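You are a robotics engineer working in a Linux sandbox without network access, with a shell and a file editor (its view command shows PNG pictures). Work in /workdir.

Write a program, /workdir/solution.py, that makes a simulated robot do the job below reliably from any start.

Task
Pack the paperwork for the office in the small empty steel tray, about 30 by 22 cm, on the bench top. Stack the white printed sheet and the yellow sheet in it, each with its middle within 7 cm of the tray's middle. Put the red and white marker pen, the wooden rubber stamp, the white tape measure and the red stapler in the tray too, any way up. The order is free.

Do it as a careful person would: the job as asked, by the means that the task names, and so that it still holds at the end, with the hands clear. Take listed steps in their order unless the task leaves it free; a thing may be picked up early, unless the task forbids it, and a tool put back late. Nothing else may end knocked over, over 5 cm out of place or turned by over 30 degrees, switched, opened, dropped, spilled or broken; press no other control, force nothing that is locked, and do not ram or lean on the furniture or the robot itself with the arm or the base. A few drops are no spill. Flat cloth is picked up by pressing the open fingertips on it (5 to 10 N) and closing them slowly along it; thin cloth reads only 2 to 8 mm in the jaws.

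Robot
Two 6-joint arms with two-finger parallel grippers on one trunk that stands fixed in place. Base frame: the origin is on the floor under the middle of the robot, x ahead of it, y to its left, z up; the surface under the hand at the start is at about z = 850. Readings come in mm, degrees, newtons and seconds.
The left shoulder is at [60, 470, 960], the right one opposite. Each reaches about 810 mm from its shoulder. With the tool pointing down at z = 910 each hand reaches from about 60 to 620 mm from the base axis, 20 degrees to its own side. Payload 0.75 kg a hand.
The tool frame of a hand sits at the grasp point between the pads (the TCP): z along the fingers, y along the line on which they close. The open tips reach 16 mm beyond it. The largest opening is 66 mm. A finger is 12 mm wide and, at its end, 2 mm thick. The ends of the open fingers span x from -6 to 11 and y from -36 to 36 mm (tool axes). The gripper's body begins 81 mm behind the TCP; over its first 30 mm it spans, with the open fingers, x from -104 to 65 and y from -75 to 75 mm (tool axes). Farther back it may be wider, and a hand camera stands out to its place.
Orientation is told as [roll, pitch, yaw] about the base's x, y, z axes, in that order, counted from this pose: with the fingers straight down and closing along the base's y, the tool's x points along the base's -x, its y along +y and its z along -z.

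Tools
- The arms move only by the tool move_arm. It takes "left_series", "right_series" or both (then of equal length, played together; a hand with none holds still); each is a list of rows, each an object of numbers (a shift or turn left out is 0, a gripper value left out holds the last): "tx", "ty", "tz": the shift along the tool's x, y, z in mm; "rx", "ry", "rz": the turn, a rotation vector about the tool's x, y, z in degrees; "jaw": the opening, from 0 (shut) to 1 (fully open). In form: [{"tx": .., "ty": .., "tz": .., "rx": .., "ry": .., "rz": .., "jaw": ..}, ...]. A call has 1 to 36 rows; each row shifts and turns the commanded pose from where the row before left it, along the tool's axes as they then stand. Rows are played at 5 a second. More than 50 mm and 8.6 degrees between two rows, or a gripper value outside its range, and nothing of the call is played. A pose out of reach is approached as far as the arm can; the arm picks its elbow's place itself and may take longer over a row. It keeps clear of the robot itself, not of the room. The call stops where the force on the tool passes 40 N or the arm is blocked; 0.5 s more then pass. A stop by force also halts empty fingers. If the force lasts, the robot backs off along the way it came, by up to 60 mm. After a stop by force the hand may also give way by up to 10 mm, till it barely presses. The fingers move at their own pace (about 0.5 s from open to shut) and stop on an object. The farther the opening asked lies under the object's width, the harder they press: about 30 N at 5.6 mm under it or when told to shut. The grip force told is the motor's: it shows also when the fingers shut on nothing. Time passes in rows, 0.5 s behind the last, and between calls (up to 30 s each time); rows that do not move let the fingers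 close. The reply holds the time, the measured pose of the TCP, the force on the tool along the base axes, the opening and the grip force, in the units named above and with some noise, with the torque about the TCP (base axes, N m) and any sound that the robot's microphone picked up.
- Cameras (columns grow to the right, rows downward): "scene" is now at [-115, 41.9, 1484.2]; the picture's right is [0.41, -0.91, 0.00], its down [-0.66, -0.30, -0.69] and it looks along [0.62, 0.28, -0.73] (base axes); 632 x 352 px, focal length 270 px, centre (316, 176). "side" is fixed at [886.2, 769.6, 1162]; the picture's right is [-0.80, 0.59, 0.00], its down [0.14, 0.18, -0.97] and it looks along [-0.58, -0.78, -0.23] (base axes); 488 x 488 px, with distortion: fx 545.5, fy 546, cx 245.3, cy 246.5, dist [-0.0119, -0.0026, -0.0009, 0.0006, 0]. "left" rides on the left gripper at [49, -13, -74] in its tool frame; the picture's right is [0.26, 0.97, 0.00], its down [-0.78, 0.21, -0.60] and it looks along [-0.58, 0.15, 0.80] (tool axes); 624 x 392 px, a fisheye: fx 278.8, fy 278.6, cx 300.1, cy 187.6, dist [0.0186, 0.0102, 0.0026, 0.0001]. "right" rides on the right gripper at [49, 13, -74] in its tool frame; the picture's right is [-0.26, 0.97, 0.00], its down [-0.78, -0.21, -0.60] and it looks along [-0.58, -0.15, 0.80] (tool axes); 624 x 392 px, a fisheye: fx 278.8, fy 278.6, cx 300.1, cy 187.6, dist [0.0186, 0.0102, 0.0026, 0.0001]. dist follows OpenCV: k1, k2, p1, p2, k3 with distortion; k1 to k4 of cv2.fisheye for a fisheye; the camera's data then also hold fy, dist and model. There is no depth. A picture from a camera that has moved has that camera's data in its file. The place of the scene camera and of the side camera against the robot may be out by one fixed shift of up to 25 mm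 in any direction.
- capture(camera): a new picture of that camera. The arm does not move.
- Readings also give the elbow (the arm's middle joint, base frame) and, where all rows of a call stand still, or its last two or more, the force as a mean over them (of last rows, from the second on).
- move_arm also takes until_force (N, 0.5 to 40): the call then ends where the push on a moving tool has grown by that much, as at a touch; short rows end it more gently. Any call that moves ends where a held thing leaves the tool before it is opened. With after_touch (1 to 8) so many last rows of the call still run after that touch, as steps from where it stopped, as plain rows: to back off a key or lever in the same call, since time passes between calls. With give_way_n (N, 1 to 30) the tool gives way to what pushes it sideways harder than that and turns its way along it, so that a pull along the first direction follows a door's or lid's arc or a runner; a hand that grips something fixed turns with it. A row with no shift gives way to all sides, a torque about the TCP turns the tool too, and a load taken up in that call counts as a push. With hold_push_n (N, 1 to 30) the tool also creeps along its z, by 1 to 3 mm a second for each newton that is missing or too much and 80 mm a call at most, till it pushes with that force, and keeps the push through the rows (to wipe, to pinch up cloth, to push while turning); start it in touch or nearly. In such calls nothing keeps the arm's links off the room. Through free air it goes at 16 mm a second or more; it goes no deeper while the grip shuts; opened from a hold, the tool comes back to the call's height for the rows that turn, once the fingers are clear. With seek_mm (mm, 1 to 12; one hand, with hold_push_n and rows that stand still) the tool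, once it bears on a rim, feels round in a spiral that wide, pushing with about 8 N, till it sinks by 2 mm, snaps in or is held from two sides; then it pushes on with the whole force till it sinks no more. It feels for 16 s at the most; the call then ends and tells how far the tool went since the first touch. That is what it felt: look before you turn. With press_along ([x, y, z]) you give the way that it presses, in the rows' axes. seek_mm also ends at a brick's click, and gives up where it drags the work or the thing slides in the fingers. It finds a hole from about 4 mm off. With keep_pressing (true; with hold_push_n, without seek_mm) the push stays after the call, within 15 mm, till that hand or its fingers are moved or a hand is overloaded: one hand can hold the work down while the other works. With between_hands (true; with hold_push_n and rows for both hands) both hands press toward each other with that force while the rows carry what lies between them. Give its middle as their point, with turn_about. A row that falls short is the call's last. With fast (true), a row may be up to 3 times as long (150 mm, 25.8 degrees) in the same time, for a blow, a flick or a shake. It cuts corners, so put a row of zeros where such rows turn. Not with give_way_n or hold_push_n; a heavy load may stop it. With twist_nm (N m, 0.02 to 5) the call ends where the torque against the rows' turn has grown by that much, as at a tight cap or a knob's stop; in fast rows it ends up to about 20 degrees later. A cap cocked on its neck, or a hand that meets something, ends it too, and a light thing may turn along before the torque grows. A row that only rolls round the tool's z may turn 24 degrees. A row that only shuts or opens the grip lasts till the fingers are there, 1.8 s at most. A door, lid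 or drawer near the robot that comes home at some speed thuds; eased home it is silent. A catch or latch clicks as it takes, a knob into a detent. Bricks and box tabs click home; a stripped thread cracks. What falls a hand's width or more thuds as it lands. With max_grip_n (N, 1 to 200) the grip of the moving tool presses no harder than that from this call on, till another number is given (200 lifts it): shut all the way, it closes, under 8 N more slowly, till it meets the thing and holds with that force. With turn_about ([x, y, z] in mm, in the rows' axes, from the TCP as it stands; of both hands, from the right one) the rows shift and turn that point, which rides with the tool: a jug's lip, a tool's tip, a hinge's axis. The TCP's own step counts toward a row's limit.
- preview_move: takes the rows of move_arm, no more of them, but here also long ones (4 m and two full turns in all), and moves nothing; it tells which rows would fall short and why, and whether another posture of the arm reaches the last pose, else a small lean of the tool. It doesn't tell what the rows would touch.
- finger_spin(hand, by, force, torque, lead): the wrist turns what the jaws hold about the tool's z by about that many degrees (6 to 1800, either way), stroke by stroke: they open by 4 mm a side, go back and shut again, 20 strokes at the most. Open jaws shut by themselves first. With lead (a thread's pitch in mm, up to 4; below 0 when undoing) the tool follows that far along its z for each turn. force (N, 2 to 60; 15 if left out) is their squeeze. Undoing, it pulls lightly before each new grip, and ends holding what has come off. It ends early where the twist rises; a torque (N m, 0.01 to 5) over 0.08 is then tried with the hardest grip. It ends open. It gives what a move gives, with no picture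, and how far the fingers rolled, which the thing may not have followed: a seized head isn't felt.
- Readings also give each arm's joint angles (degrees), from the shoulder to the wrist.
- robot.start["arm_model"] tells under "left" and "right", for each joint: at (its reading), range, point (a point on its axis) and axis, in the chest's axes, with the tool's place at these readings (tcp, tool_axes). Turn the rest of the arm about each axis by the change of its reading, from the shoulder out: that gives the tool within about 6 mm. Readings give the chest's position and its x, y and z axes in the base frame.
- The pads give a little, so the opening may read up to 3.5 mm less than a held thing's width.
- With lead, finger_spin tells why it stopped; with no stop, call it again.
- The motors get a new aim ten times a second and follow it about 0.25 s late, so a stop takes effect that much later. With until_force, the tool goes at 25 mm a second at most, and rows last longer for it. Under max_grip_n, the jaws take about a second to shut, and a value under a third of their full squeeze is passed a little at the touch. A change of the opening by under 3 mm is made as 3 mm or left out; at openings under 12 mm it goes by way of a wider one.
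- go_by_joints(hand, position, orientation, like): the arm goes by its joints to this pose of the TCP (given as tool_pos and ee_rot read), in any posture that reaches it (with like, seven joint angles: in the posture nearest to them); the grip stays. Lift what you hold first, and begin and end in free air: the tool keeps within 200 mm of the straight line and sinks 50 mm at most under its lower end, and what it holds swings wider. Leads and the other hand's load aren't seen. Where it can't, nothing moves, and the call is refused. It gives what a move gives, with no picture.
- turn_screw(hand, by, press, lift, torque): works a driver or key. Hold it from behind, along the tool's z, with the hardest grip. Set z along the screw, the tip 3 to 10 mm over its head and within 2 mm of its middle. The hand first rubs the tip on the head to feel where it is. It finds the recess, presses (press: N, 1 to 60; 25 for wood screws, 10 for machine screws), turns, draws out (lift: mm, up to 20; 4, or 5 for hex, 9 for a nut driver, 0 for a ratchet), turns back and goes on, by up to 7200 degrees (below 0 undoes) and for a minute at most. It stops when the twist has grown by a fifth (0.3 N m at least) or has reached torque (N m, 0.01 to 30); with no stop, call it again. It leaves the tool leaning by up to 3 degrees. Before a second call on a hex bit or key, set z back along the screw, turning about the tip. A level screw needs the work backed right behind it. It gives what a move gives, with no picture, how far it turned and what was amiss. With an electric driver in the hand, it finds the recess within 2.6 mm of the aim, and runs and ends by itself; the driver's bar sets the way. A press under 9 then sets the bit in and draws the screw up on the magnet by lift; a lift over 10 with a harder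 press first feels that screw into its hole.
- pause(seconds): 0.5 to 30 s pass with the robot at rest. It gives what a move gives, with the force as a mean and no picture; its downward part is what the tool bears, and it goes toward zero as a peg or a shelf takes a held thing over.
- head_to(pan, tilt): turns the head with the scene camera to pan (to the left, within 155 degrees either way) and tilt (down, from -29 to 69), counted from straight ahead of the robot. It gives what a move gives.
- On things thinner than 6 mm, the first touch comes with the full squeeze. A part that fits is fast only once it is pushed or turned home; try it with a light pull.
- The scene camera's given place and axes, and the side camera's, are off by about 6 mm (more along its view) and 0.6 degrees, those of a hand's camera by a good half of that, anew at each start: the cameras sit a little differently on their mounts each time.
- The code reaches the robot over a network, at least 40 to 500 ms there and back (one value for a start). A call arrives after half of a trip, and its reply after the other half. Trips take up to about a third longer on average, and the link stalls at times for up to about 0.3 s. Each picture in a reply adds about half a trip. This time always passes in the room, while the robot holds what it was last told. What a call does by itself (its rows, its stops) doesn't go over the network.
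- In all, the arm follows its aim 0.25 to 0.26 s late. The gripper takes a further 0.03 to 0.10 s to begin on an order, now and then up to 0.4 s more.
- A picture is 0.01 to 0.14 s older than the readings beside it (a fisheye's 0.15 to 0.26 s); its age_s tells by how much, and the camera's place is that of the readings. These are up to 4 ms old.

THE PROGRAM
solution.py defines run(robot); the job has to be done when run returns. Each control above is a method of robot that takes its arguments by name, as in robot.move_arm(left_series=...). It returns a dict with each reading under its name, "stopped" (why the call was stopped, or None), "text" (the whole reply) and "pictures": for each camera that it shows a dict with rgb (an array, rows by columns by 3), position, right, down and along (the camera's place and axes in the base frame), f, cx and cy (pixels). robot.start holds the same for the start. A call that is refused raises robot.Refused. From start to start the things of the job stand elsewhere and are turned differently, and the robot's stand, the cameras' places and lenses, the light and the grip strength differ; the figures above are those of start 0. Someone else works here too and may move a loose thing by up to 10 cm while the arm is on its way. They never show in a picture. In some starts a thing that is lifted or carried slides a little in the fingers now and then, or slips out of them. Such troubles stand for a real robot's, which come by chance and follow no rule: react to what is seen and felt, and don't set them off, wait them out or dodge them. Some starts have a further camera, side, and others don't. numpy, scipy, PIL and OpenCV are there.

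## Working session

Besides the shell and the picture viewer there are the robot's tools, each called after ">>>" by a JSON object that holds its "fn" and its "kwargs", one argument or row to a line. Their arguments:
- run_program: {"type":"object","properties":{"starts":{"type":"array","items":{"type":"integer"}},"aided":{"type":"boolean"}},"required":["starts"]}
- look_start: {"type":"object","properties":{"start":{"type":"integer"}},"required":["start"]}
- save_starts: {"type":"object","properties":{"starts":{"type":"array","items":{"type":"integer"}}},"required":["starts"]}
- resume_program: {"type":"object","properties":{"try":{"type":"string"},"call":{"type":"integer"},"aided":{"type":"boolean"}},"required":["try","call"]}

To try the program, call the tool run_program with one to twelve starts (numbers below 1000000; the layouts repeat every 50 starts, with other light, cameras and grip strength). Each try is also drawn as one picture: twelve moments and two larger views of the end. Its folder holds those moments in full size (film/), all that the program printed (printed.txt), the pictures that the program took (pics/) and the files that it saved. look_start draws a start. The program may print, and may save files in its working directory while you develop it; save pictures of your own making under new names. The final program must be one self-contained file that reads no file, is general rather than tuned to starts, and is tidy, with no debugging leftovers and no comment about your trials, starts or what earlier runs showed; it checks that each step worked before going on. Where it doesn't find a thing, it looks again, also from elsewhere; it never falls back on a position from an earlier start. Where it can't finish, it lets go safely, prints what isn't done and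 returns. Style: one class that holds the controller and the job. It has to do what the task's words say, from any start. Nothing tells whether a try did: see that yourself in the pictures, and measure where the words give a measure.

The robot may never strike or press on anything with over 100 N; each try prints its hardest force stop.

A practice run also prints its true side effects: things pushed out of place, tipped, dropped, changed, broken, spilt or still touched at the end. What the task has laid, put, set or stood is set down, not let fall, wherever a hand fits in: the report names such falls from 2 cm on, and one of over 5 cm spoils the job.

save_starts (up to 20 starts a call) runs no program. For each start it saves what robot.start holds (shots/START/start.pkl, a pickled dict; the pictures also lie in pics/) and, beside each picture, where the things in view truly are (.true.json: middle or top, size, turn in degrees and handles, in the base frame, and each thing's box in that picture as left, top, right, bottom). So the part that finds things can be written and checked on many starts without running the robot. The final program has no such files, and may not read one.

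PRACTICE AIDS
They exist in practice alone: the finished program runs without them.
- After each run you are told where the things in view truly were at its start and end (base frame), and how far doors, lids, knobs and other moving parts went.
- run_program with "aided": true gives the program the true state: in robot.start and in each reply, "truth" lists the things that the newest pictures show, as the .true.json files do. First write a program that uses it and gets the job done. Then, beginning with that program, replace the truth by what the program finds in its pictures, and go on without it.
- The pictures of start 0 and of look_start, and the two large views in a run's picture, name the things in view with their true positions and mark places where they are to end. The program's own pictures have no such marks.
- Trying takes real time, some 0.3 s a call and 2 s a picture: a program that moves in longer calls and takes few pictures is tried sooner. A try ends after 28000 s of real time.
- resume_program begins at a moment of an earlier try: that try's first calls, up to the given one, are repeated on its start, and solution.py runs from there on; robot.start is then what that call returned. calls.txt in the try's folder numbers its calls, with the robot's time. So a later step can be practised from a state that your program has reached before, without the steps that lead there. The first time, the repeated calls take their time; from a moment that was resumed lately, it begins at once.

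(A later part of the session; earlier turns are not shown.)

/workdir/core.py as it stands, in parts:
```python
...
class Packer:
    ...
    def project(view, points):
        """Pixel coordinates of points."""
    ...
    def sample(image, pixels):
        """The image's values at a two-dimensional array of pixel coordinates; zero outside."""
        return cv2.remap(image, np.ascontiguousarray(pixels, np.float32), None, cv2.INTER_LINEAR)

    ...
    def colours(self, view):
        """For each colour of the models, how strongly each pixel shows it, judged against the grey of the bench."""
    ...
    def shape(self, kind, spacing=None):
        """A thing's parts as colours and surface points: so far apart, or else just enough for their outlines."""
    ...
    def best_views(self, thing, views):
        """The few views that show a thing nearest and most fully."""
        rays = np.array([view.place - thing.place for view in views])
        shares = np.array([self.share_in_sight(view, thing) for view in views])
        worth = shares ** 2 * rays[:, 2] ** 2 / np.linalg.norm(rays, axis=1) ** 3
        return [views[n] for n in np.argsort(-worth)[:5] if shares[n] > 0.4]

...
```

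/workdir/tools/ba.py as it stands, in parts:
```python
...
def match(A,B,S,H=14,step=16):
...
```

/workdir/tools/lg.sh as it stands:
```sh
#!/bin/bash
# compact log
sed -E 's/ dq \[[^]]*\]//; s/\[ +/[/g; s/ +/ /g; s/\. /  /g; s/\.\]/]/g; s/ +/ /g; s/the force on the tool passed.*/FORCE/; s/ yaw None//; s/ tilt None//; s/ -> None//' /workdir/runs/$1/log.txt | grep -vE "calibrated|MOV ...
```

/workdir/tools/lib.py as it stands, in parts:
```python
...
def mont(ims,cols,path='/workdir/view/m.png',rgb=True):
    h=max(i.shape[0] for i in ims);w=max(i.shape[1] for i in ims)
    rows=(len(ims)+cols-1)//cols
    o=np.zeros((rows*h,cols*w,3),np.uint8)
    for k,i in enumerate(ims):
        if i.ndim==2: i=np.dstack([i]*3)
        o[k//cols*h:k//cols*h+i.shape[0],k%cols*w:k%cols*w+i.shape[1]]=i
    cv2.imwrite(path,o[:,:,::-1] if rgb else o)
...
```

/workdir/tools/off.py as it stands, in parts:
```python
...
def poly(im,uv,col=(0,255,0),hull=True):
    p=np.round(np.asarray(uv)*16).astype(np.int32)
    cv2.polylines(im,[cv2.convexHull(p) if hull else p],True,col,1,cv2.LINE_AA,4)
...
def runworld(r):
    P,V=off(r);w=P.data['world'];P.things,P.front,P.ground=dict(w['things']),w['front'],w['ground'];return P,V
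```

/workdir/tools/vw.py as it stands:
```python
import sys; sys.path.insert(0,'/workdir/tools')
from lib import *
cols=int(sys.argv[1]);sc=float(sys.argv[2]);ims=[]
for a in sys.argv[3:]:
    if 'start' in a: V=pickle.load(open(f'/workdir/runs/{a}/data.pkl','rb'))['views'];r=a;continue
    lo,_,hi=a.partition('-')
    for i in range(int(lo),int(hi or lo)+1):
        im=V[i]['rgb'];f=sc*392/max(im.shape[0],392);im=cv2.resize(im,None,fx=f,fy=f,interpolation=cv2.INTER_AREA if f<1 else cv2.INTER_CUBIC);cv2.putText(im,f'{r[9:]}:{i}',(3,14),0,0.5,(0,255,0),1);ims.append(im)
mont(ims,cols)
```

```bash
cd /workdir && cat tools/devtail.py tools/job.py tools/off.py tools/build.sh tools/dry.py tools/evalfind.py tools/par.sh | cut -c1-330; cut -c1-200 tools/cache.py; free -m; ps aux --sort=-%mem | head -5 | cut -c1-200; du -sh runs; df -h /workdir | tail -1
```

```text
import pickle, time
np.set_printoptions(precision=2,suppress=True,linewidth=200)
class Tap:
    def __init__(s,robot):
        s.r=robot;s.start=robot.start;s.Refused=robot.Refused;s.truth={};s.n=0;s.busy=None;s.upd(robot.start)
    def upd(s,o):
        t=o.get('truth') or []
        for x in (t['things'] if isinstance(t,dict) else t): 
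            b=s.truth.get(x['name']);s.truth[x['name']]=x
            if b and 'centre' in x and x['name'] not in('stapler arm','mould of fresh concrete','concrete cube',s.busy) and not x['name'].startswith('goal') and np.linalg.norm(np.subtract(x['centre'],b['centre']))>7:
                open('log.txt','a').write(f"   >> call {s.n} MOVED {x['name']} {b['centre']} -> {x['centre']} yaw {b.get('yaw')} -> {x.get('yaw')} tilt {x.get('tilt')}\n")
    def __getattr__(s,k):
        def f(**a):
            o=getattr(s.r,k)(**a);s.upd(o);s.n+=1
            ex={a:b for a,b in o.items() if b and not a.startswith(('left','right','chest','head')) and a not in('t','text','pictures','truth','taken','stops so far') and not a.startswith('stopped ')}
            if ex: open('log.txt','a').write(f'   !! call {s.n} {k} {ex}\n')
            return o
        return f
PEEK=True
NAMES={'tray':'sample tray','white sheet':'cube test sheet','yellow sheet':'delivery note','stapler':'stapler','tape measure':'tape measure','stamp':'rubber stamp','marker':'marker pen'}
class Dev(Packer):
    def __init__(s,robot):
        s.all=[];s.history=[];s.moves=[];super().__init__(Tap(robot));s.truth=s.robot.truth
    def note(s,*a):
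        with open('log.txt','a') as f: print(f"[{s.robot.n} {s.reply['t']:.0f}s v{len(s.all)-1}]",*[round(float(x),2) if isinstance(x,(float,np.floating)) else x for x in a],file=f)
    def look(s,c):
        v=super().look(c);v.truth=dict(s.truth);v.reply={k:x for k,x in s.reply.items() if k not in('pictures','truth','text')};v.index=len(s.all);s.all.append(v);return v
    def state(s,h,tag=''):
        p,R=s.pose(h);g,G=s.forward(h,s.goal[h])
        s.note(tag,h,'at',p.round(1),'err',(p-g).round(1),s.untwist(R@G.T).round(1),'dq',s.joints(h)-s.goal[h],'F',s.reply[h+'_contact_force'],'w',s.opening(h),s.reply[h+'_grip_force'])
    def told(s,name,m):
        if m is None: return None
        o=f'{m.spot.round(0)} yaw {m.yaw:.0f} att {m.attitude[0]} score {m.score:.2f}'
        t=s.truth.get(NAMES[name])
        if t: o+=f" | truth d {(m.spot-t['centre'][:2]).round(0)} z {t['centre'][2]} yaw {t.get('yaw')} tilt {t.get('tilt')}"+(f" open {t['lies_open']} top {t['top_z']}" if 'lies_open' in t else '')
        return o
    def peek(s,h,more=False):
        if PEEK:
            s.look(h)
            if more:
                s.offsets['side']=np.zeros(12);s.look('side' if 'side' in s.robot.start['pictures'] else 'scene');del s.offsets['side']
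    def transfer(s,name,plan):
        s.history.append((s.robot.n,dict(s.things)))
        try: return super().transfer(name,plan)
        finally: s.robot.busy=None
    def lift(s,plan):
        s.robot.busy=NAMES[plan.name];return super().lift(plan)
    def plan(s,name,*a,**k):
        p=super().plan(name,*a,**k)
        if p: p.name=name
        return p
    def play(s,h,rows,**o):
        cmd=s.inverse(h,*s.aim[h])[0];q0=s.read_joints(h);ok=super().play(h,rows,**o)
        s.moves.append((s.robot.n,h,len(rows),cmd,q0,s.read_joints(h),s.reply[h+'_contact_force'],ok,s.robot.busy));return ok
    def snapshot(s):
        s.world=dict(things=dict(s.things),front=s.front,ground=s.ground,offsets=dict(s.offsets))
    def known(s):
        key=str(s.robot.start['left_tool_pos'])+str(s.robot.start['right_tool_pos'])
        k=CACHE.get(key)
        if k: s.offsets={c:np.array(v) for c,v in k[1].items()}
        else: s.survey()
        s.offsets['side']=np.zeros(12)
        for h in HANDS:
            s.take_up_lag(h);s.travel(h,PARKED);s.take_up_lag(h)
        return k and k[0]
    def dump(s):
        keep=('camera','rgb','focal','centre','fisheye','given','joints','place','axes','truth','reply','index')
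        pickle.dump(dict(views=[{k:getattr(v,k) for k in keep} for v in s.all],key=str(s.robot.start['left_tool_pos'])+str(s.robot.start['right_tool_pos']),offsets=s.offsets,mount=s.mount,history=s.history,moves=s.moves,world=getattr(s,'world',None)),open('data.pkl','wb'))
def run(robot):
    d=Dev(robot)
    try: experiment(d)
    finally: d.dump()
def experiment(d):
    d.spread=(40,60)[int(d.reply['left_tool_pos'][0]*10)%2];d.note('spread',d.spread)
    d.do_job()
"""offline: a Packer fed with saved views"""
import sys,pickle,os,importlib,time
sys.path.insert(0,'/workdir');sys.path.insert(0,'/workdir/tools')
os.system('cd /workdir; cat src/[0-8]*.py > core.tmp$$; mv core.tmp$$ core.py')
from lib import *
import core
from core import *
def off(run):
    d=pickle.load(open(f'/workdir/runs/{run}/data.pkl','rb'))
    P=Packer.__new__(Packer);P.offsets=d['offsets'];P.mount=d['mount'];P.note=lambda *a:None;P.data=d
    V=[SimpleNamespace(**v) for v in d['views']]
    for v in V: v.clear=P.clear_pixels(v,v.reply.get(v.camera+'_width'))
    return P,V
SETS=['006_start0','005_start1','005_start2']+[f'006_start{i}' for i in range(3,14)]
def virt(P,v,c,half=60,n=300,up=(0,0,1)):
    """pinhole crop aimed at c; returns image and projector"""
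    c=np.array(c,float);z=c-v.place;D=np.linalg.norm(z);z/=D
    up=np.array(up,float)
    if abs(z@up)>0.98: up=np.array([1,0,0.])
    x=np.cross(z,up);x/=np.linalg.norm(x);y=np.cross(z,x)
    g=(np.arange(n)+.5-n/2)*2*half/n
    pts=c+g[None,:,None]*x+g[:,None,None]*y
    im=cv2.remap(v.rgb,P.project(v,pts),None,cv2.INTER_CUBIC)
    def pr(p):
        q=np.asarray(p,float)-v.place;s=D/(q@z)
        return np.stack([q@x*s,q@y*s],-1)*n/2/half+n/2-.5
    return im,pr
def poly(im,uv,col=(0,255,0),hull=True):
    p=np.round(np.asarray(uv)*16).astype(np.int32)
    cv2.polylines(im,[cv2.convexHull(p) if hull else p],True,col,1,cv2.LINE_AA,4)
def plane(P,v,o,a,b,ra,rb,s=3,step=10):
    A=np.arange(ra[0],ra[1],1/s);B=np.arange(rb[1],rb[0],-1/s)
    pts=np.asarray(o,float)+A[None,:,None]*np.asarray(a,float)+B[:,None,None]*np.asarray(b,float)
    im=cv2.remap(v.rgb,P.project(v,pts),None,cv2.INTER_CUBIC);im=(255*(im/255.)**0.65).astype(np.uint8);g=im.copy()
    for t in range(ra[0],ra[1],step):
        x=int((t-ra[0])*s);cv2.line(g,(x,0),(x,9999),(0,255,255) if t else (255,255,0),1)
    for t in range(rb[0],rb[1],step):
        y=int((rb[1]-t)*s);cv2.line(g,(0,y),(9999,y),(0,255,255) if t else (255,255,0),1)
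    im=cv2.addWeighted(im,.7,g,.3,0)
    for t in range(ra[0],ra[1],2*step): cv2.putText(im,str(t),(int((t-ra[0])*s)-8,10),0,.38,(0,0,255),1)
    for t in range(rb[0],rb[1],2*step): cv2.putText(im,str(t),(0,int((rb[1]-t)*s)+3),0,.38,(0,0,255),1)
    return im
NM={'tray':'sample tray','sheet':'cube test sheet','stapler':'stapler','tape measure':'tape measure','stamp':'rubber stamp','marker':'marker pen'}
def show(P,v,t,n=260):
    im,pr=virt(P,v,np.r_[t.spot,850+t.level/2],t.radius*1.25+15,n)
    for c,p in P.shape(t.kind): poly(im,pr(t.place+p@t.axes.T))
    cv2.putText(im,f'{v.index} {t.score:.2f}',(3,14),0,0.5,(0,255,255),1)
    return im
def mapim(P,sc=.7):
    c=cv2.applyColorMap(np.uint8(P.ground*255/160),cv2.COLORMAP_TURBO)[:,:,::-1].copy();c[0]=c[:,0]=255
    for t in P.things.values(): poly(c,((P.surface(t)[:,:2]-MAP_ORIGIN)/CELL)[:,::-1],(255,255,255))
    return cv2.resize(c[::-1,::-1],None,fx=sc,fy=sc,interpolation=cv2.INTER_AREA)
def world(s):
    P=Packer.__new__(Packer);P.things,P.front,P.ground,P.offsets=pickle.load(open(f'/tmp/w_{s}.pkl','rb'));P.note=lambda *a:None;P.ground[P.tray_margin(P.grid(850))>-20]=0;return P
def runworld(r):
    P,V=off(r);w=P.data['world'];P.things,P.front,P.ground=dict(w['things']),w['front'],w['ground'];return P,V
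#!/bin/bash
# build.sh [experiment.py]
cd /workdir
cat src/[0-8]*.py > core.py
cat core.py tools/cache.py tools/devtail.py $1 > solution.py
python3 -c "import ast;ast.parse(open('solution.py').read())"
import sys; sys.path.insert(0,'tools')
from off import *
cv2.setNumThreads(1)
for s in range(int(sys.argv[1]),int(sys.argv[2]),2):
    P=world(s);o=f'{s:2d}';t0=time.time()
    for n in [dict(m='marker',s='stapler',t='tape measure',p='stamp',w='sheet',y='sheet2')[c] for c in sys.argv[3]]:
        o+=f' |{n[:4]}'
        for leg in range(3):
            p=P.plan(n)
            if p is None: o+=' NONE';break
            t=P.things[n];P.things[n]=P.lay(t.kind,t.attitude,p.end_spot,t.yaw+p.turn)
            o+=f' {p.hand[0].upper()}{",".join(str(x) for x in np.trim_zeros(p.lean,"b"))} c{p.cost:.0f}/{p.total:.0f}'
            if p.in_tray: break
    print(o,f'{time.time()-t0:.0f}s',flush=True)
    cv2.imwrite(f'/tmp/dry{s:02d}.png',mapim(P)[:,:,::-1])
import sys; sys.path.insert(0,'tools')
from off import *
cv2.setNumThreads(1)
NM={'tray':'sample tray','sheet':'cube test sheet','stapler':'stapler','tape measure':'tape measure','stamp':'rubber stamp','marker':'marker pen'}
for r in SETS[int(sys.argv[1])::2]:
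    P,V=off(r);V=V[:21];T=V[20].truth;o=r[9:].ljust(3);t0=time.time()
    for k,n in NM.items():
        c=np.array(T[n]['centre'][:2]);y=np.array(T['delivery note']['centre'][:2])
        base=lambda p:(p[...,0]>220)&(p[...,0]<830)&((k!='sheet')|(np.linalg.norm(p-y,axis=-1)>150))
        f=P.find(k,V,base)
        g=P.find(k,V,lambda p:base(p)&(np.linalg.norm(p-c,axis=-1)>(200 if k in('sheet','tray') else 130)))
        o+=f"|{k[:4]} {f.attitude[0] or ''} {f.spot[0]-c[0]:3.0f},{f.spot[1]-c[1]:3.0f} {(f.yaw-T[n].get('yaw',85)+90)%360-90:4.0f} {f.score:.2f}/{g.score if g else 0:.2f} "
    print(o,f'{time.time()-t0:.0f}s',flush=True)
#!/bin/bash
export OMP_NUM_THREADS=1; cd /workdir; f=$1; shift; python3 $f 0 "$@" > /tmp/o0 2>&1 & python3 $f 1 "$@" >/tmp/o1 2>&1; wait; cat /tmp/o0 /tmp/o1
CACHE={'[279.8, 217.5, 1157.4][285.5, -52.0, 1072.4]': (1, {'left': [-0.09, -0.02, 0.03, 1.0, 0.91, 0.66, 0.27, 1.06, -1.57, -0.28, -0.37, -0.3], 'right': [0.58, -0.07, 0.25, -2.76, 1.34, 1.71, 1.26, 
               total        used        free      shared  buff/cache   available
Mem:            3984         335        3378          13         496        3649
Swap:              0           0           0
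USER       PID %CPU %MEM    VSZ   RSS TTY      STAT START   TIME COMMAND
root         1  0.4  0.3  65564 13488 ?        S<Ll 08:07   1:25 /process_api --firecracker-init --addr 0.0.0.0:2024 --max-ws-buffer-size 32768 --block-local-connections --log-vsock-port 5002 --contro
agent    10266  0.0  0.1   7112  4228 ?        R    12:57   0:00 ps aux --sort=-%mem
agent      450  0.0  0.0   6032  3512 ?        Ss   08:07   0:00 bash /dev/fd/3
2.0G	runs
/dev/vda        252G  3.6G   78G   5% /
```

```bash
cd /workdir && tools/lg.sh 012_start7 200 | head -70
```

```text
[0 0s v-1] spread 60
[61 92s v28] spot tray [383 154] yaw 0 att 0 score 0.52 | truth d [-7 4] z 872.0 yaw 0.0 tilt 0
[61 92s v28] spot white sheet [354 -86] yaw 85 att 0 score 0.87 | truth d [-6 4] z 850.0 open 1.0 top 851.0
[61 92s v28] spot yellow sheet [352 394] yaw 97 att 0 score 0.79 | truth d [-8 4] z 850.0 open 1.0 top 851.0
[61 92s v28] spot tape measure [534 354] yaw 75 att 0 score 0.72 | truth d [-7 4] z 883.0 yaw 75.0 tilt 1
[61 92s v28] spot marker [444 -321] yaw 125 att 0 score 0.85 | truth d [-7 5] z 859.0 yaw 125.0 tilt 0
[61 92s v28] spot stapler [585 -231] yaw 74 att 0 score 0.79 | truth d [-6 6] z 866.0 yaw 74.0 tilt 0
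[61 92s v28] spot stamp [329 -264] yaw 117 att 0 score 0.84 | truth d [-6 5] z 889.0 yaw -64.0 tilt 0
[61 92s v28] PLAN white sheet left [25 0 0] 2.45 2.95 True [383 154] 90.98
[64 133s v29] confirm white sheet [356 -87] yaw 84 att 0 score 0.88 | truth d [-4 3] z 850.0 open 1.0 top 851.0 shift [2 -1]
[67 139s v29] at grasp left at [355.4 -75.1 874.2] err [2.3 -3.4 7.4] [-0.7 -0.2 0.1] F [-10.4, 24.6, 0.6] w 36.0 0.0
[68 140s v29] pressed left at [355.1 -71.9 866.3] err [4.6 -6.8 22.4] [-2.3 -1.6 -0.3] F [8.0, -24.9, 17.8] w 36.0 0.0
 >> call 68 MOVED cube test sheet [360.0, -89.0, 850.0] -> [361.0, -82.0, 861.0]
[70 146s v29] eased left at [355.5 -70.7 868.6] err [3.7 -2.3 13.6] [-1.2 -0.7 0.3] F [-5.0, 11.6, -2.9] w 1.5 33.0
[71 148s v29] held True left at [356.8 -74.9 878.1] err [3.8 -3.4 11.6] [-1.1 -0.4 0.4] F [4.7, -11.9, 0.4] w 1.5 32.9
[73 151s v30] off left at [335.5 -28.5 1018.4] err [0.9 0.2 -3.4] [0.5 0.3 0.3] F [1.2, -1.8, -7.8] w 1.5 32.8
[73 151s v30] lifted True left at [335.5 -28.5 1018.4] err [0 0 0] [0 0 0] F [1.2, -1.8, -7.8] w 1.5 32.8
[75 156s v31] carried True left at [366.6 152.3 1025.1] err [-1.1 1.7 0.3] [-0 0.5 0 ] F [10.1, -13.5, -0.6] w 1.5 33.1
[79 162s v33] down True left at [366.9 149.6 870.8] err [-0.9 -1 1.1] [-0.2 -0.1 0.1] F [1.0, -0.1, 7.3] w 1.5 33.5
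[80 163s v33] pressed left at [366 152.3 869.3] err [1.5 -2.6 10.8] [-0.5 -1 -0.1] F [2.2, -3.0, 15.1] w 1.5 33.0
[82 167s v33] eased left at [366 152.3 870.7] err [-0.1 -0.5 6.7] [0.2 -0.6 0.1] F [-5.4, 6.4, 0.8] w 60.2 0.1
[86 173s v34] confirm white sheet [393 142] yaw 179 att 0 score 0.41 | truth d [-7 0] z 872.0 open 0.86 top 927.0 shift [10 -12]
[92 187s v37] laid white sheet [312 152] yaw 92 att 0 score 0.55 | truth d [-88 10] z 872.0 open 0.86 top 927.0
[92 187s v37] PLAN yellow sheet left [0 0 0] 0.0 0.42 True [383 154] -89.02
[94 192s v38] confirm yellow sheet [352 394] yaw 97 att 0 score 0.86 | truth d [-8 4] z 850.0 open 1.0 top 851.0 shift [0 0]
[97 198s v38] at grasp left at [354.9 393.4 867.8] err [0.4 -0.9 0.8] [-0.1 -0.2 0.1] F [1.1, 0.0, 7.0] w 36.0 0.0
[98 200s v38] pressed left at [351.5 394 865.5] err [3 -1.8 5.5] [-0.1 -0.9 0.6] F [1.0, 1.1, 11.7] w 36.1 0.4
 !! call 99 move_arm {'stopped': 'stopped in row 5 (left hand): the held thing left the tool; the commanded pose is now the measured one'}
[100 204s v38] pressed left at [350.9 393.4 866.1] err [5.4 -0.8 6.8] [0.4 -1.4 0.3] F [1.7, -1.4, 13.5] w 17.5 1.4
[102 213s v38] eased left at [349.5 395.2 866.1] err [1.2 1.7 3.6] [0.8 -0.3 0.1] F [-6.6, 2.0, -2.0] w 1.6 2.8
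[103 215s v38] held True left at [354.8 393.8 868.9] err [3.6 1 3 ] [0.8 -0.5 0.2] F [0.8, -0.4, -8.2] w 1.6 3.1
[105 218s v39] off left at [355.2 396.6 1024.6] err [0.8 2.2 2.6] [1.4 0.1 0.6] F [2.8, -1.1, -8.3] w 1.6 3.0
[105 218s v39] lifted True left at [355.2 396.6 1024.6] err [0 0 0] [0 0 0] F [2.8, -1.1, -8.3] w 1.6 3.0
[107 224s v40] carried True left at [383.2 152.7 1024.5] err [-0.1 1.2 -0.5] [0.2 0.1 0.1] F [-12.1, 12.1, -7.0] w 1.6 2.4
 >> call 109 MOVED cube test sheet [400.0, 142.0, 872.0] -> [395.0, 142.0, 862.0]
[111 229s v42] down True left at [383.4 150.5 870.9] err [0 -1 0.9] [-0.3 -0.1 -0.1] F [0.6, -1.3, 8.2] w 1.6 3.3
[112 230s v42] pressed left at [383.6 150.3 870.9] err [5.1 -6 13.9] [-1.8 -1.6 0.1] F [10.9, -10.9, 20.8] w 1.6 2.9
 >> call 112 MOVED cube test sheet [395.0, 141.0, 861.0] -> [407.0, 142.0, 862.0]
[114 234s v42] eased left at [381.8 151.4 870.9] err [0.9 -2.5 7.6] [-0.6 -0.6 0.2] F [-7.3, 5.3, -2.2] w 59.6 0.1
[118 240s v43] confirm yellow sheet [402 135] yaw 3 att 0 score 0.21 | truth d [-13 -16] z 866.0 open 0.99 top 885.0 shift [19 -19]
[124 254s v46] laid yellow sheet [314 154] yaw 90 att 0 score 0.62 | truth d [-101 3] z 866.0 open 0.99 top 885.0
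[124 254s v46] PLAN tape measure left [0 0 0] 0.0 0.72 True [452.77 196.38] -14.69
[126 260s v47] confirm tape measure [534 354] yaw 77 att 0 score 0.71 | truth d [-7 4] z 883.0 yaw 75.0 tilt 1 shift [0 0]
[129 264s v47] at grasp left at [533.9 357.2 897.4] err [-0.5 0.7 -0.6] [-0.2 0.1 0.3] F [2.5, -0.9, 5.0] w 65.8 0.0
[131 268s v47] held True left at [533.7 358.1 895.6] err [-0.7 1.6 -2.4] [-0.2 0.2 0.3] F [-0.8, -0.4, 6.2] w 31.6 32.0
[133 270s v48] off left at [534.8 358.5 954.3] err [0.4 2 -9.7] [0.3 1.3 0.3] F [3.0, -0.2, -11.1] w 31.6 31.8
[133 270s v48] lifted True left at [534.8 358.5 954.3] err [0 0 0] [0 0 0] F [3.0, -0.2, -11.1] w 31.6 31.8
[135 273s v49] carried True left at [453.8 199.6 975.8] err [0 0.9 8.8] [-0.4 -0.8 0.1] F [-16.0, 11.2, -7.2] w 31.6 31.5
[139 277s v51] down True left at [453.1 198.7 900.9] err [-0.7 0 -0.1] [-0.2 -0.2 -0.1] F [1.8, -1.8, 5.1] w 31.6 32.2
[143 283s v52] confirm tape measure [453 197] yaw 59 att 0 score 0.73 | truth d [-6 6] z 888.0 yaw 59.0 tilt 0 shift [0 1]
[143 283s v52] PLAN marker right [25 0 0] 0.69 2.58 True [299.08 139.54] -34.73
[146 291s v53] confirm marker [444 -322] yaw 125 att 0 score 0.81 | truth d [-7 4] z 859.0 yaw 125.0 tilt 0 shift [0 -1]
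[149 296s v53] at grasp right at [446.3 -325.1 869.2] err [-0.2 0.5 0.4] [-0.2 0 0 ] F [5.9, 0.0, 5.4] w 47.0 0.0
[151 299s v53] held True right at [446.2 -324.6 868.1] err [-0.3 1 -0.6] [0.1 -0.1 0.2] F [6.7, 1.3, 5.3] w 15.5 33.3
[153 301s v54] off right at [447.2 -324.9 933.4] err [0.7 -0.3 -1.4] [-0.3 0.7 0.1] F [-1.1, -0.4, -9.7] w 15.5 32.8
[153 301s v54] lifted True right at [447.2 -324.9 933.4] err [0 0 0] [0 0 0] F [-1.1, -0.4, -9.7] w 15.5 32.8
[155 307s v55] carried True right at [305.6 133.7 946.8] err [6.8 -0.7 9.1] [0.7 -0.9 -0.4] F [-14.6, -34.9, -7.6] w 15.5 32.8
[159 311s v57] down True right at [297.5 136.2 875.2] err [-1.6 1.1 3.4] [0.3 0.1 0.4] F [-0.2, 1.5, 5.0] w 15.5 33.1
[163 316s v58] confirm marker [292 140] yaw 89 att 0 score 0.67 | truth d [-10 6] z 863.0 yaw 90.0 tilt 20 shift [-7 0]
[163 316s v58] PLAN stapler right [35 0 0] 1.36 3.1 True [341.08 139.77] 16.07
[167 327s v59] confirm stapler [587 -229] yaw 74 att 0 score 0.83 | truth d [-4 8] z 866.0 yaw 74.0 tilt 0 shift [2 2]
[170 332s v59] at grasp right at [586.8 -229.7 891.6] err [-0.2 -0.7 -1.4] [0.2 0.1 -0.2] F [3.8, 0.8, 4.2] w 65.5 0.0
[172 334s v59] held True right at [586.7 -229.6 891.2] err [-0.3 -0.6 -1.8] [0.2 0 -0 ] F [3.0, 1.1, 5.1] w 34.9 31.8
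[174 336s v60] off right at [583.7 -231.4 947.9] err [-1.3 -0.5 -11.2] [-0.3 1.5 0.1] F [-2.4, -1.1, -12.5] w 34.9 32.3
[174 336s v60] lifted True right at [583.7 -231.4 947.9] err [0 0 0] [0 0 0] F [-2.4, -1.1, -12.5] w 34.9 32.3
 !! call 176 move_arm {'stopped': 'stopped in row 21 (right hand): FORCE
 !! call 177 move_arm {'stopped': 'stopped in row 3 (right hand): FORCE
[180 356s v61] carried True right at [340.9 139.2 982.7] err [-0.2 -0.7 20.7] [1.8 -0.3 0.1] F [-5.4, -10.0, -1.6] w 34.9 32.6
 >> call 183 MOVED marker pen [302.0, 134.0, 863.0] -> [293.0, 134.0, 864.0] yaw 90.0 -> 90.0 tilt 72
[184 390s v63] down True right at [340.7 139.9 897.3] err [-0.4 0 1.3] [0.1 -0.2 -0 ] F [6.6, 11.2, 8.1] w 34.9 32.6
```

```bash
cd /workdir && python3 tools/vw.py 3 0.8 012_start7 29-37 43-45
```

```text
(no output)
```

View /workdir/view/m.png

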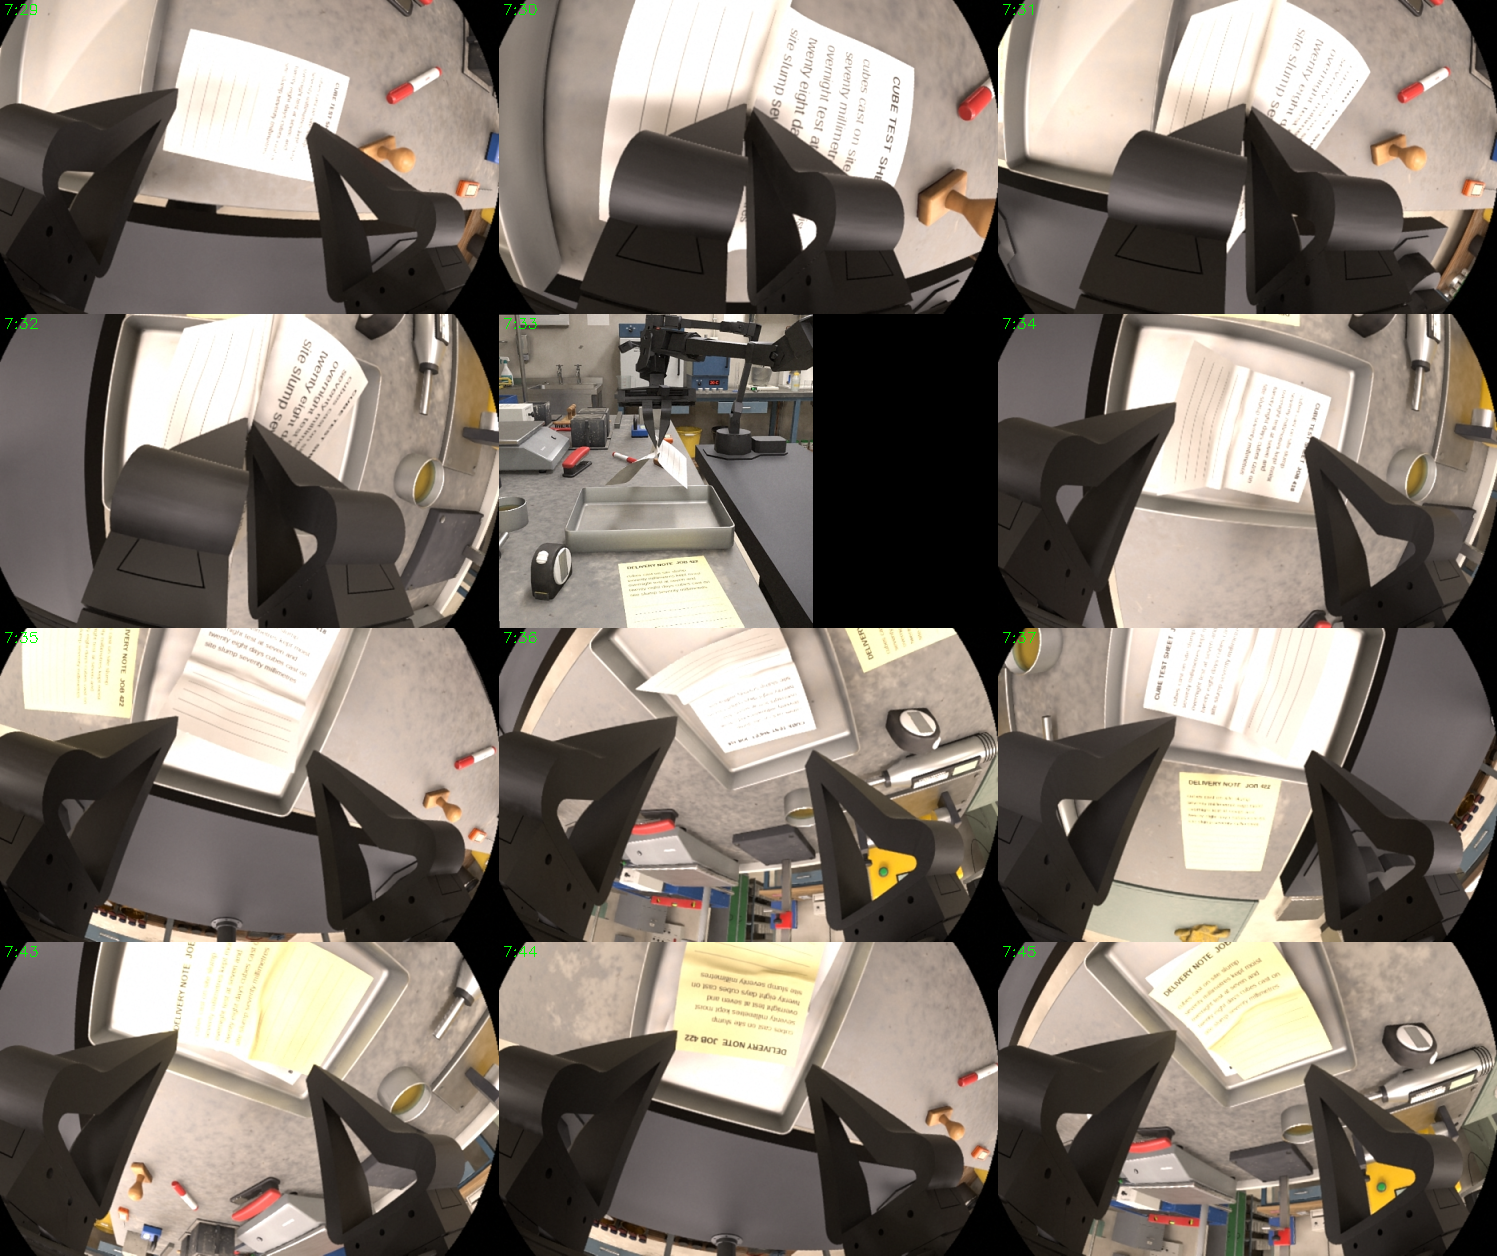

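```bash
cd /workdir && cat > /tmp/a.py <<'E'
import sys; sys.path.insert(0,'tools')
from off import *
ims=[]
for r in ['012_start0','012_start7','012_start13','012_start14','012_start15']:
    P,V=runworld(r);T=P.things['tray']
    g=np.stack(np.meshgrid(np.arange(-170,170,1.5),np.arange(-130,130,1.5),[8]),-1)[:,:,0]
    pts=T.place+g@T.axes.T
    for i in (34,43):
        v=V[i];P.colours(v);px=P.project(v,pts);cl=P.sample(v.clear,px)
        ims.append(P.sample(v.rgb,px))
        bh=cv2.morphologyEx(v.light,cv2.MORPH_BLACKHAT,np.ones((5,5)))
        ims.append(np.uint8(np.clip(P.sample(bh,px)*cl/0.06,0,1)*255)[...,None].repeat(3,2))
    v=V[27];v=P.best_views(T,V[:29])[0];P.colours(v);px=P.project(v,pts);cl=P.sample(v.clear,px)
    ims.append(P.sample(v.rgb,px))
    bh=cv2.morphologyEx(v.light,cv2.MORPH_BLACKHAT,np.ones((5,5)))
    ims.append(np.uint8(np.clip(P.sample(bh,px)*cl/0.06,0,1)*255)[...,None].repeat(3,2))
mont(ims,6)
E
python3 /tmp/a.py
```

```text
(no output)
```

View /workdir/view/m.png

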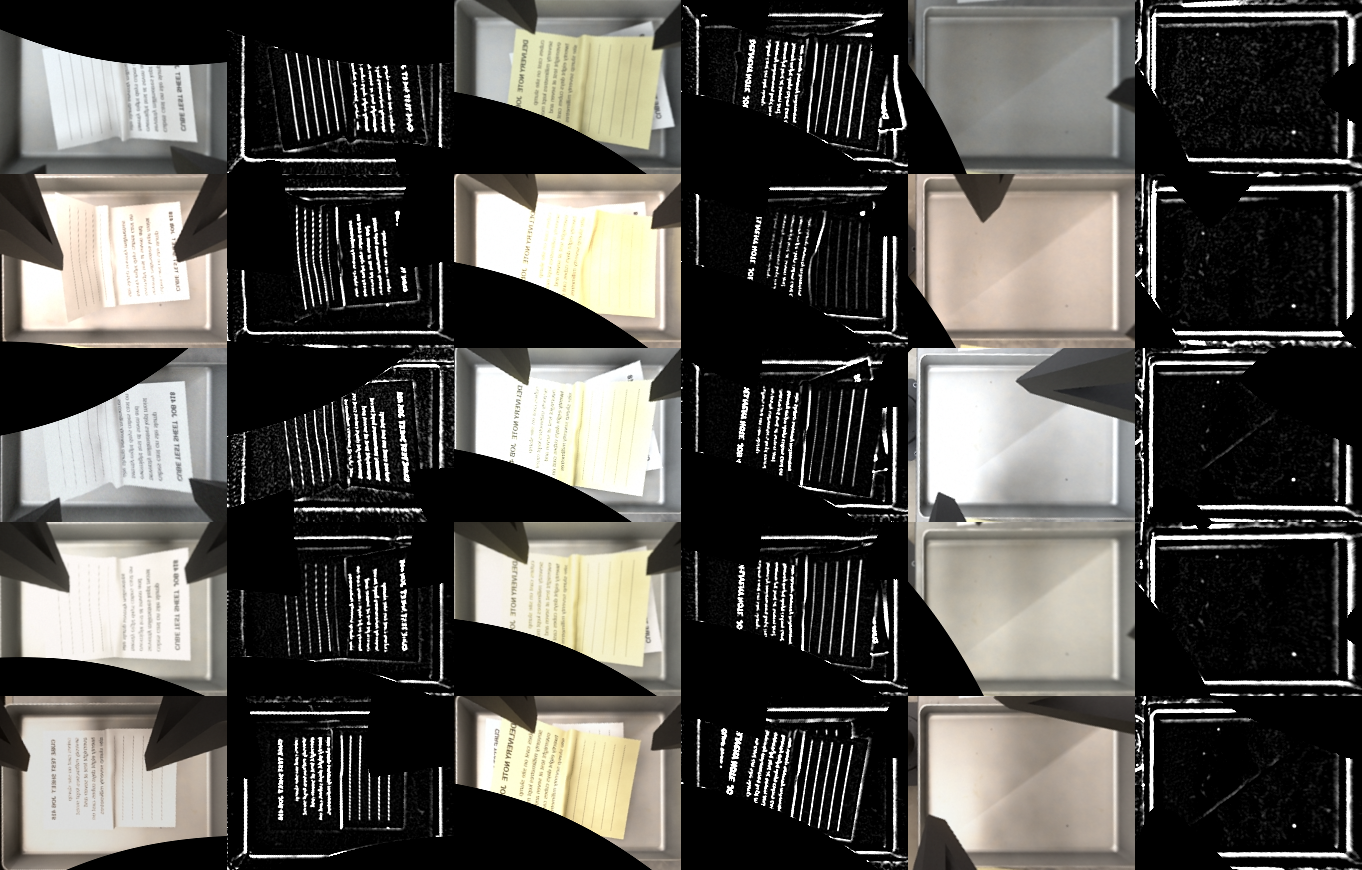

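```bash
cd /workdir && cat >> tools/off.py <<'E'
import re,glob
def legs(r,P):
    """transfers of a run: name, things before, view indices"""
    out=[]
    for l in open(f'/workdir/runs/{r}/log.txt'):
        m=re.match(r'\[(\d+) \d+s v(\d+)\] (.*)',l)
        if not m: continue
        n,v,t=int(m[1]),int(m[2]),m[3]
        if t.startswith('PLAN'):
            k=re.match(r'PLAN (.*) (left|right) \[ *(-?\d+)',t)
            out.append(SimpleNamespace(name=k[1],hand=k[2],pitch=int(k[3]),things=[h for c,h in P.data['history'] if c==n][0],hover=None,grasp=None,over=None,after=None))
        elif t.startswith('confirm'):
            if out[-1].hover is None: out[-1].hover=v
            else: out[-1].after=v
        elif t.startswith('held True'): out[-1].grasp=v+1
        elif t.startswith('carried True'): out[-1].over=v+1
    return out
JOBS=[f'010_start{i}' for i in (1,4,5,9)]+[f'012_start{i}' for i in (0,7,13,14,15)]
E
cat > /tmp/a.py <<'E'
import sys; sys.path.insert(0,'tools')
from off import *
ims=[]
for r in JOBS:
    P,V=runworld(r)
    for g in legs(r,P):
        if g.name=='stapler' and len(ims)<24:
            t=g.things[g.name]
            for i in (g.hover,g.grasp):
                if i is None: continue
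                v=V[i];im=v.rgb.copy()
                for c,p in P.shape(t.kind,10): poly(im,P.project(v,t.place+p@t.axes.T))
                im=cv2.resize(im,None,fx=.5,fy=.5,interpolation=cv2.INTER_AREA)
                cv2.putText(im,f'{r[9:]}:{i} {g.pitch}',(3,14),0,0.5,(0,255,255),1);ims.append(im)
mont(ims,5)
E
python3 /tmp/a.py
```

```text
(no output)
```

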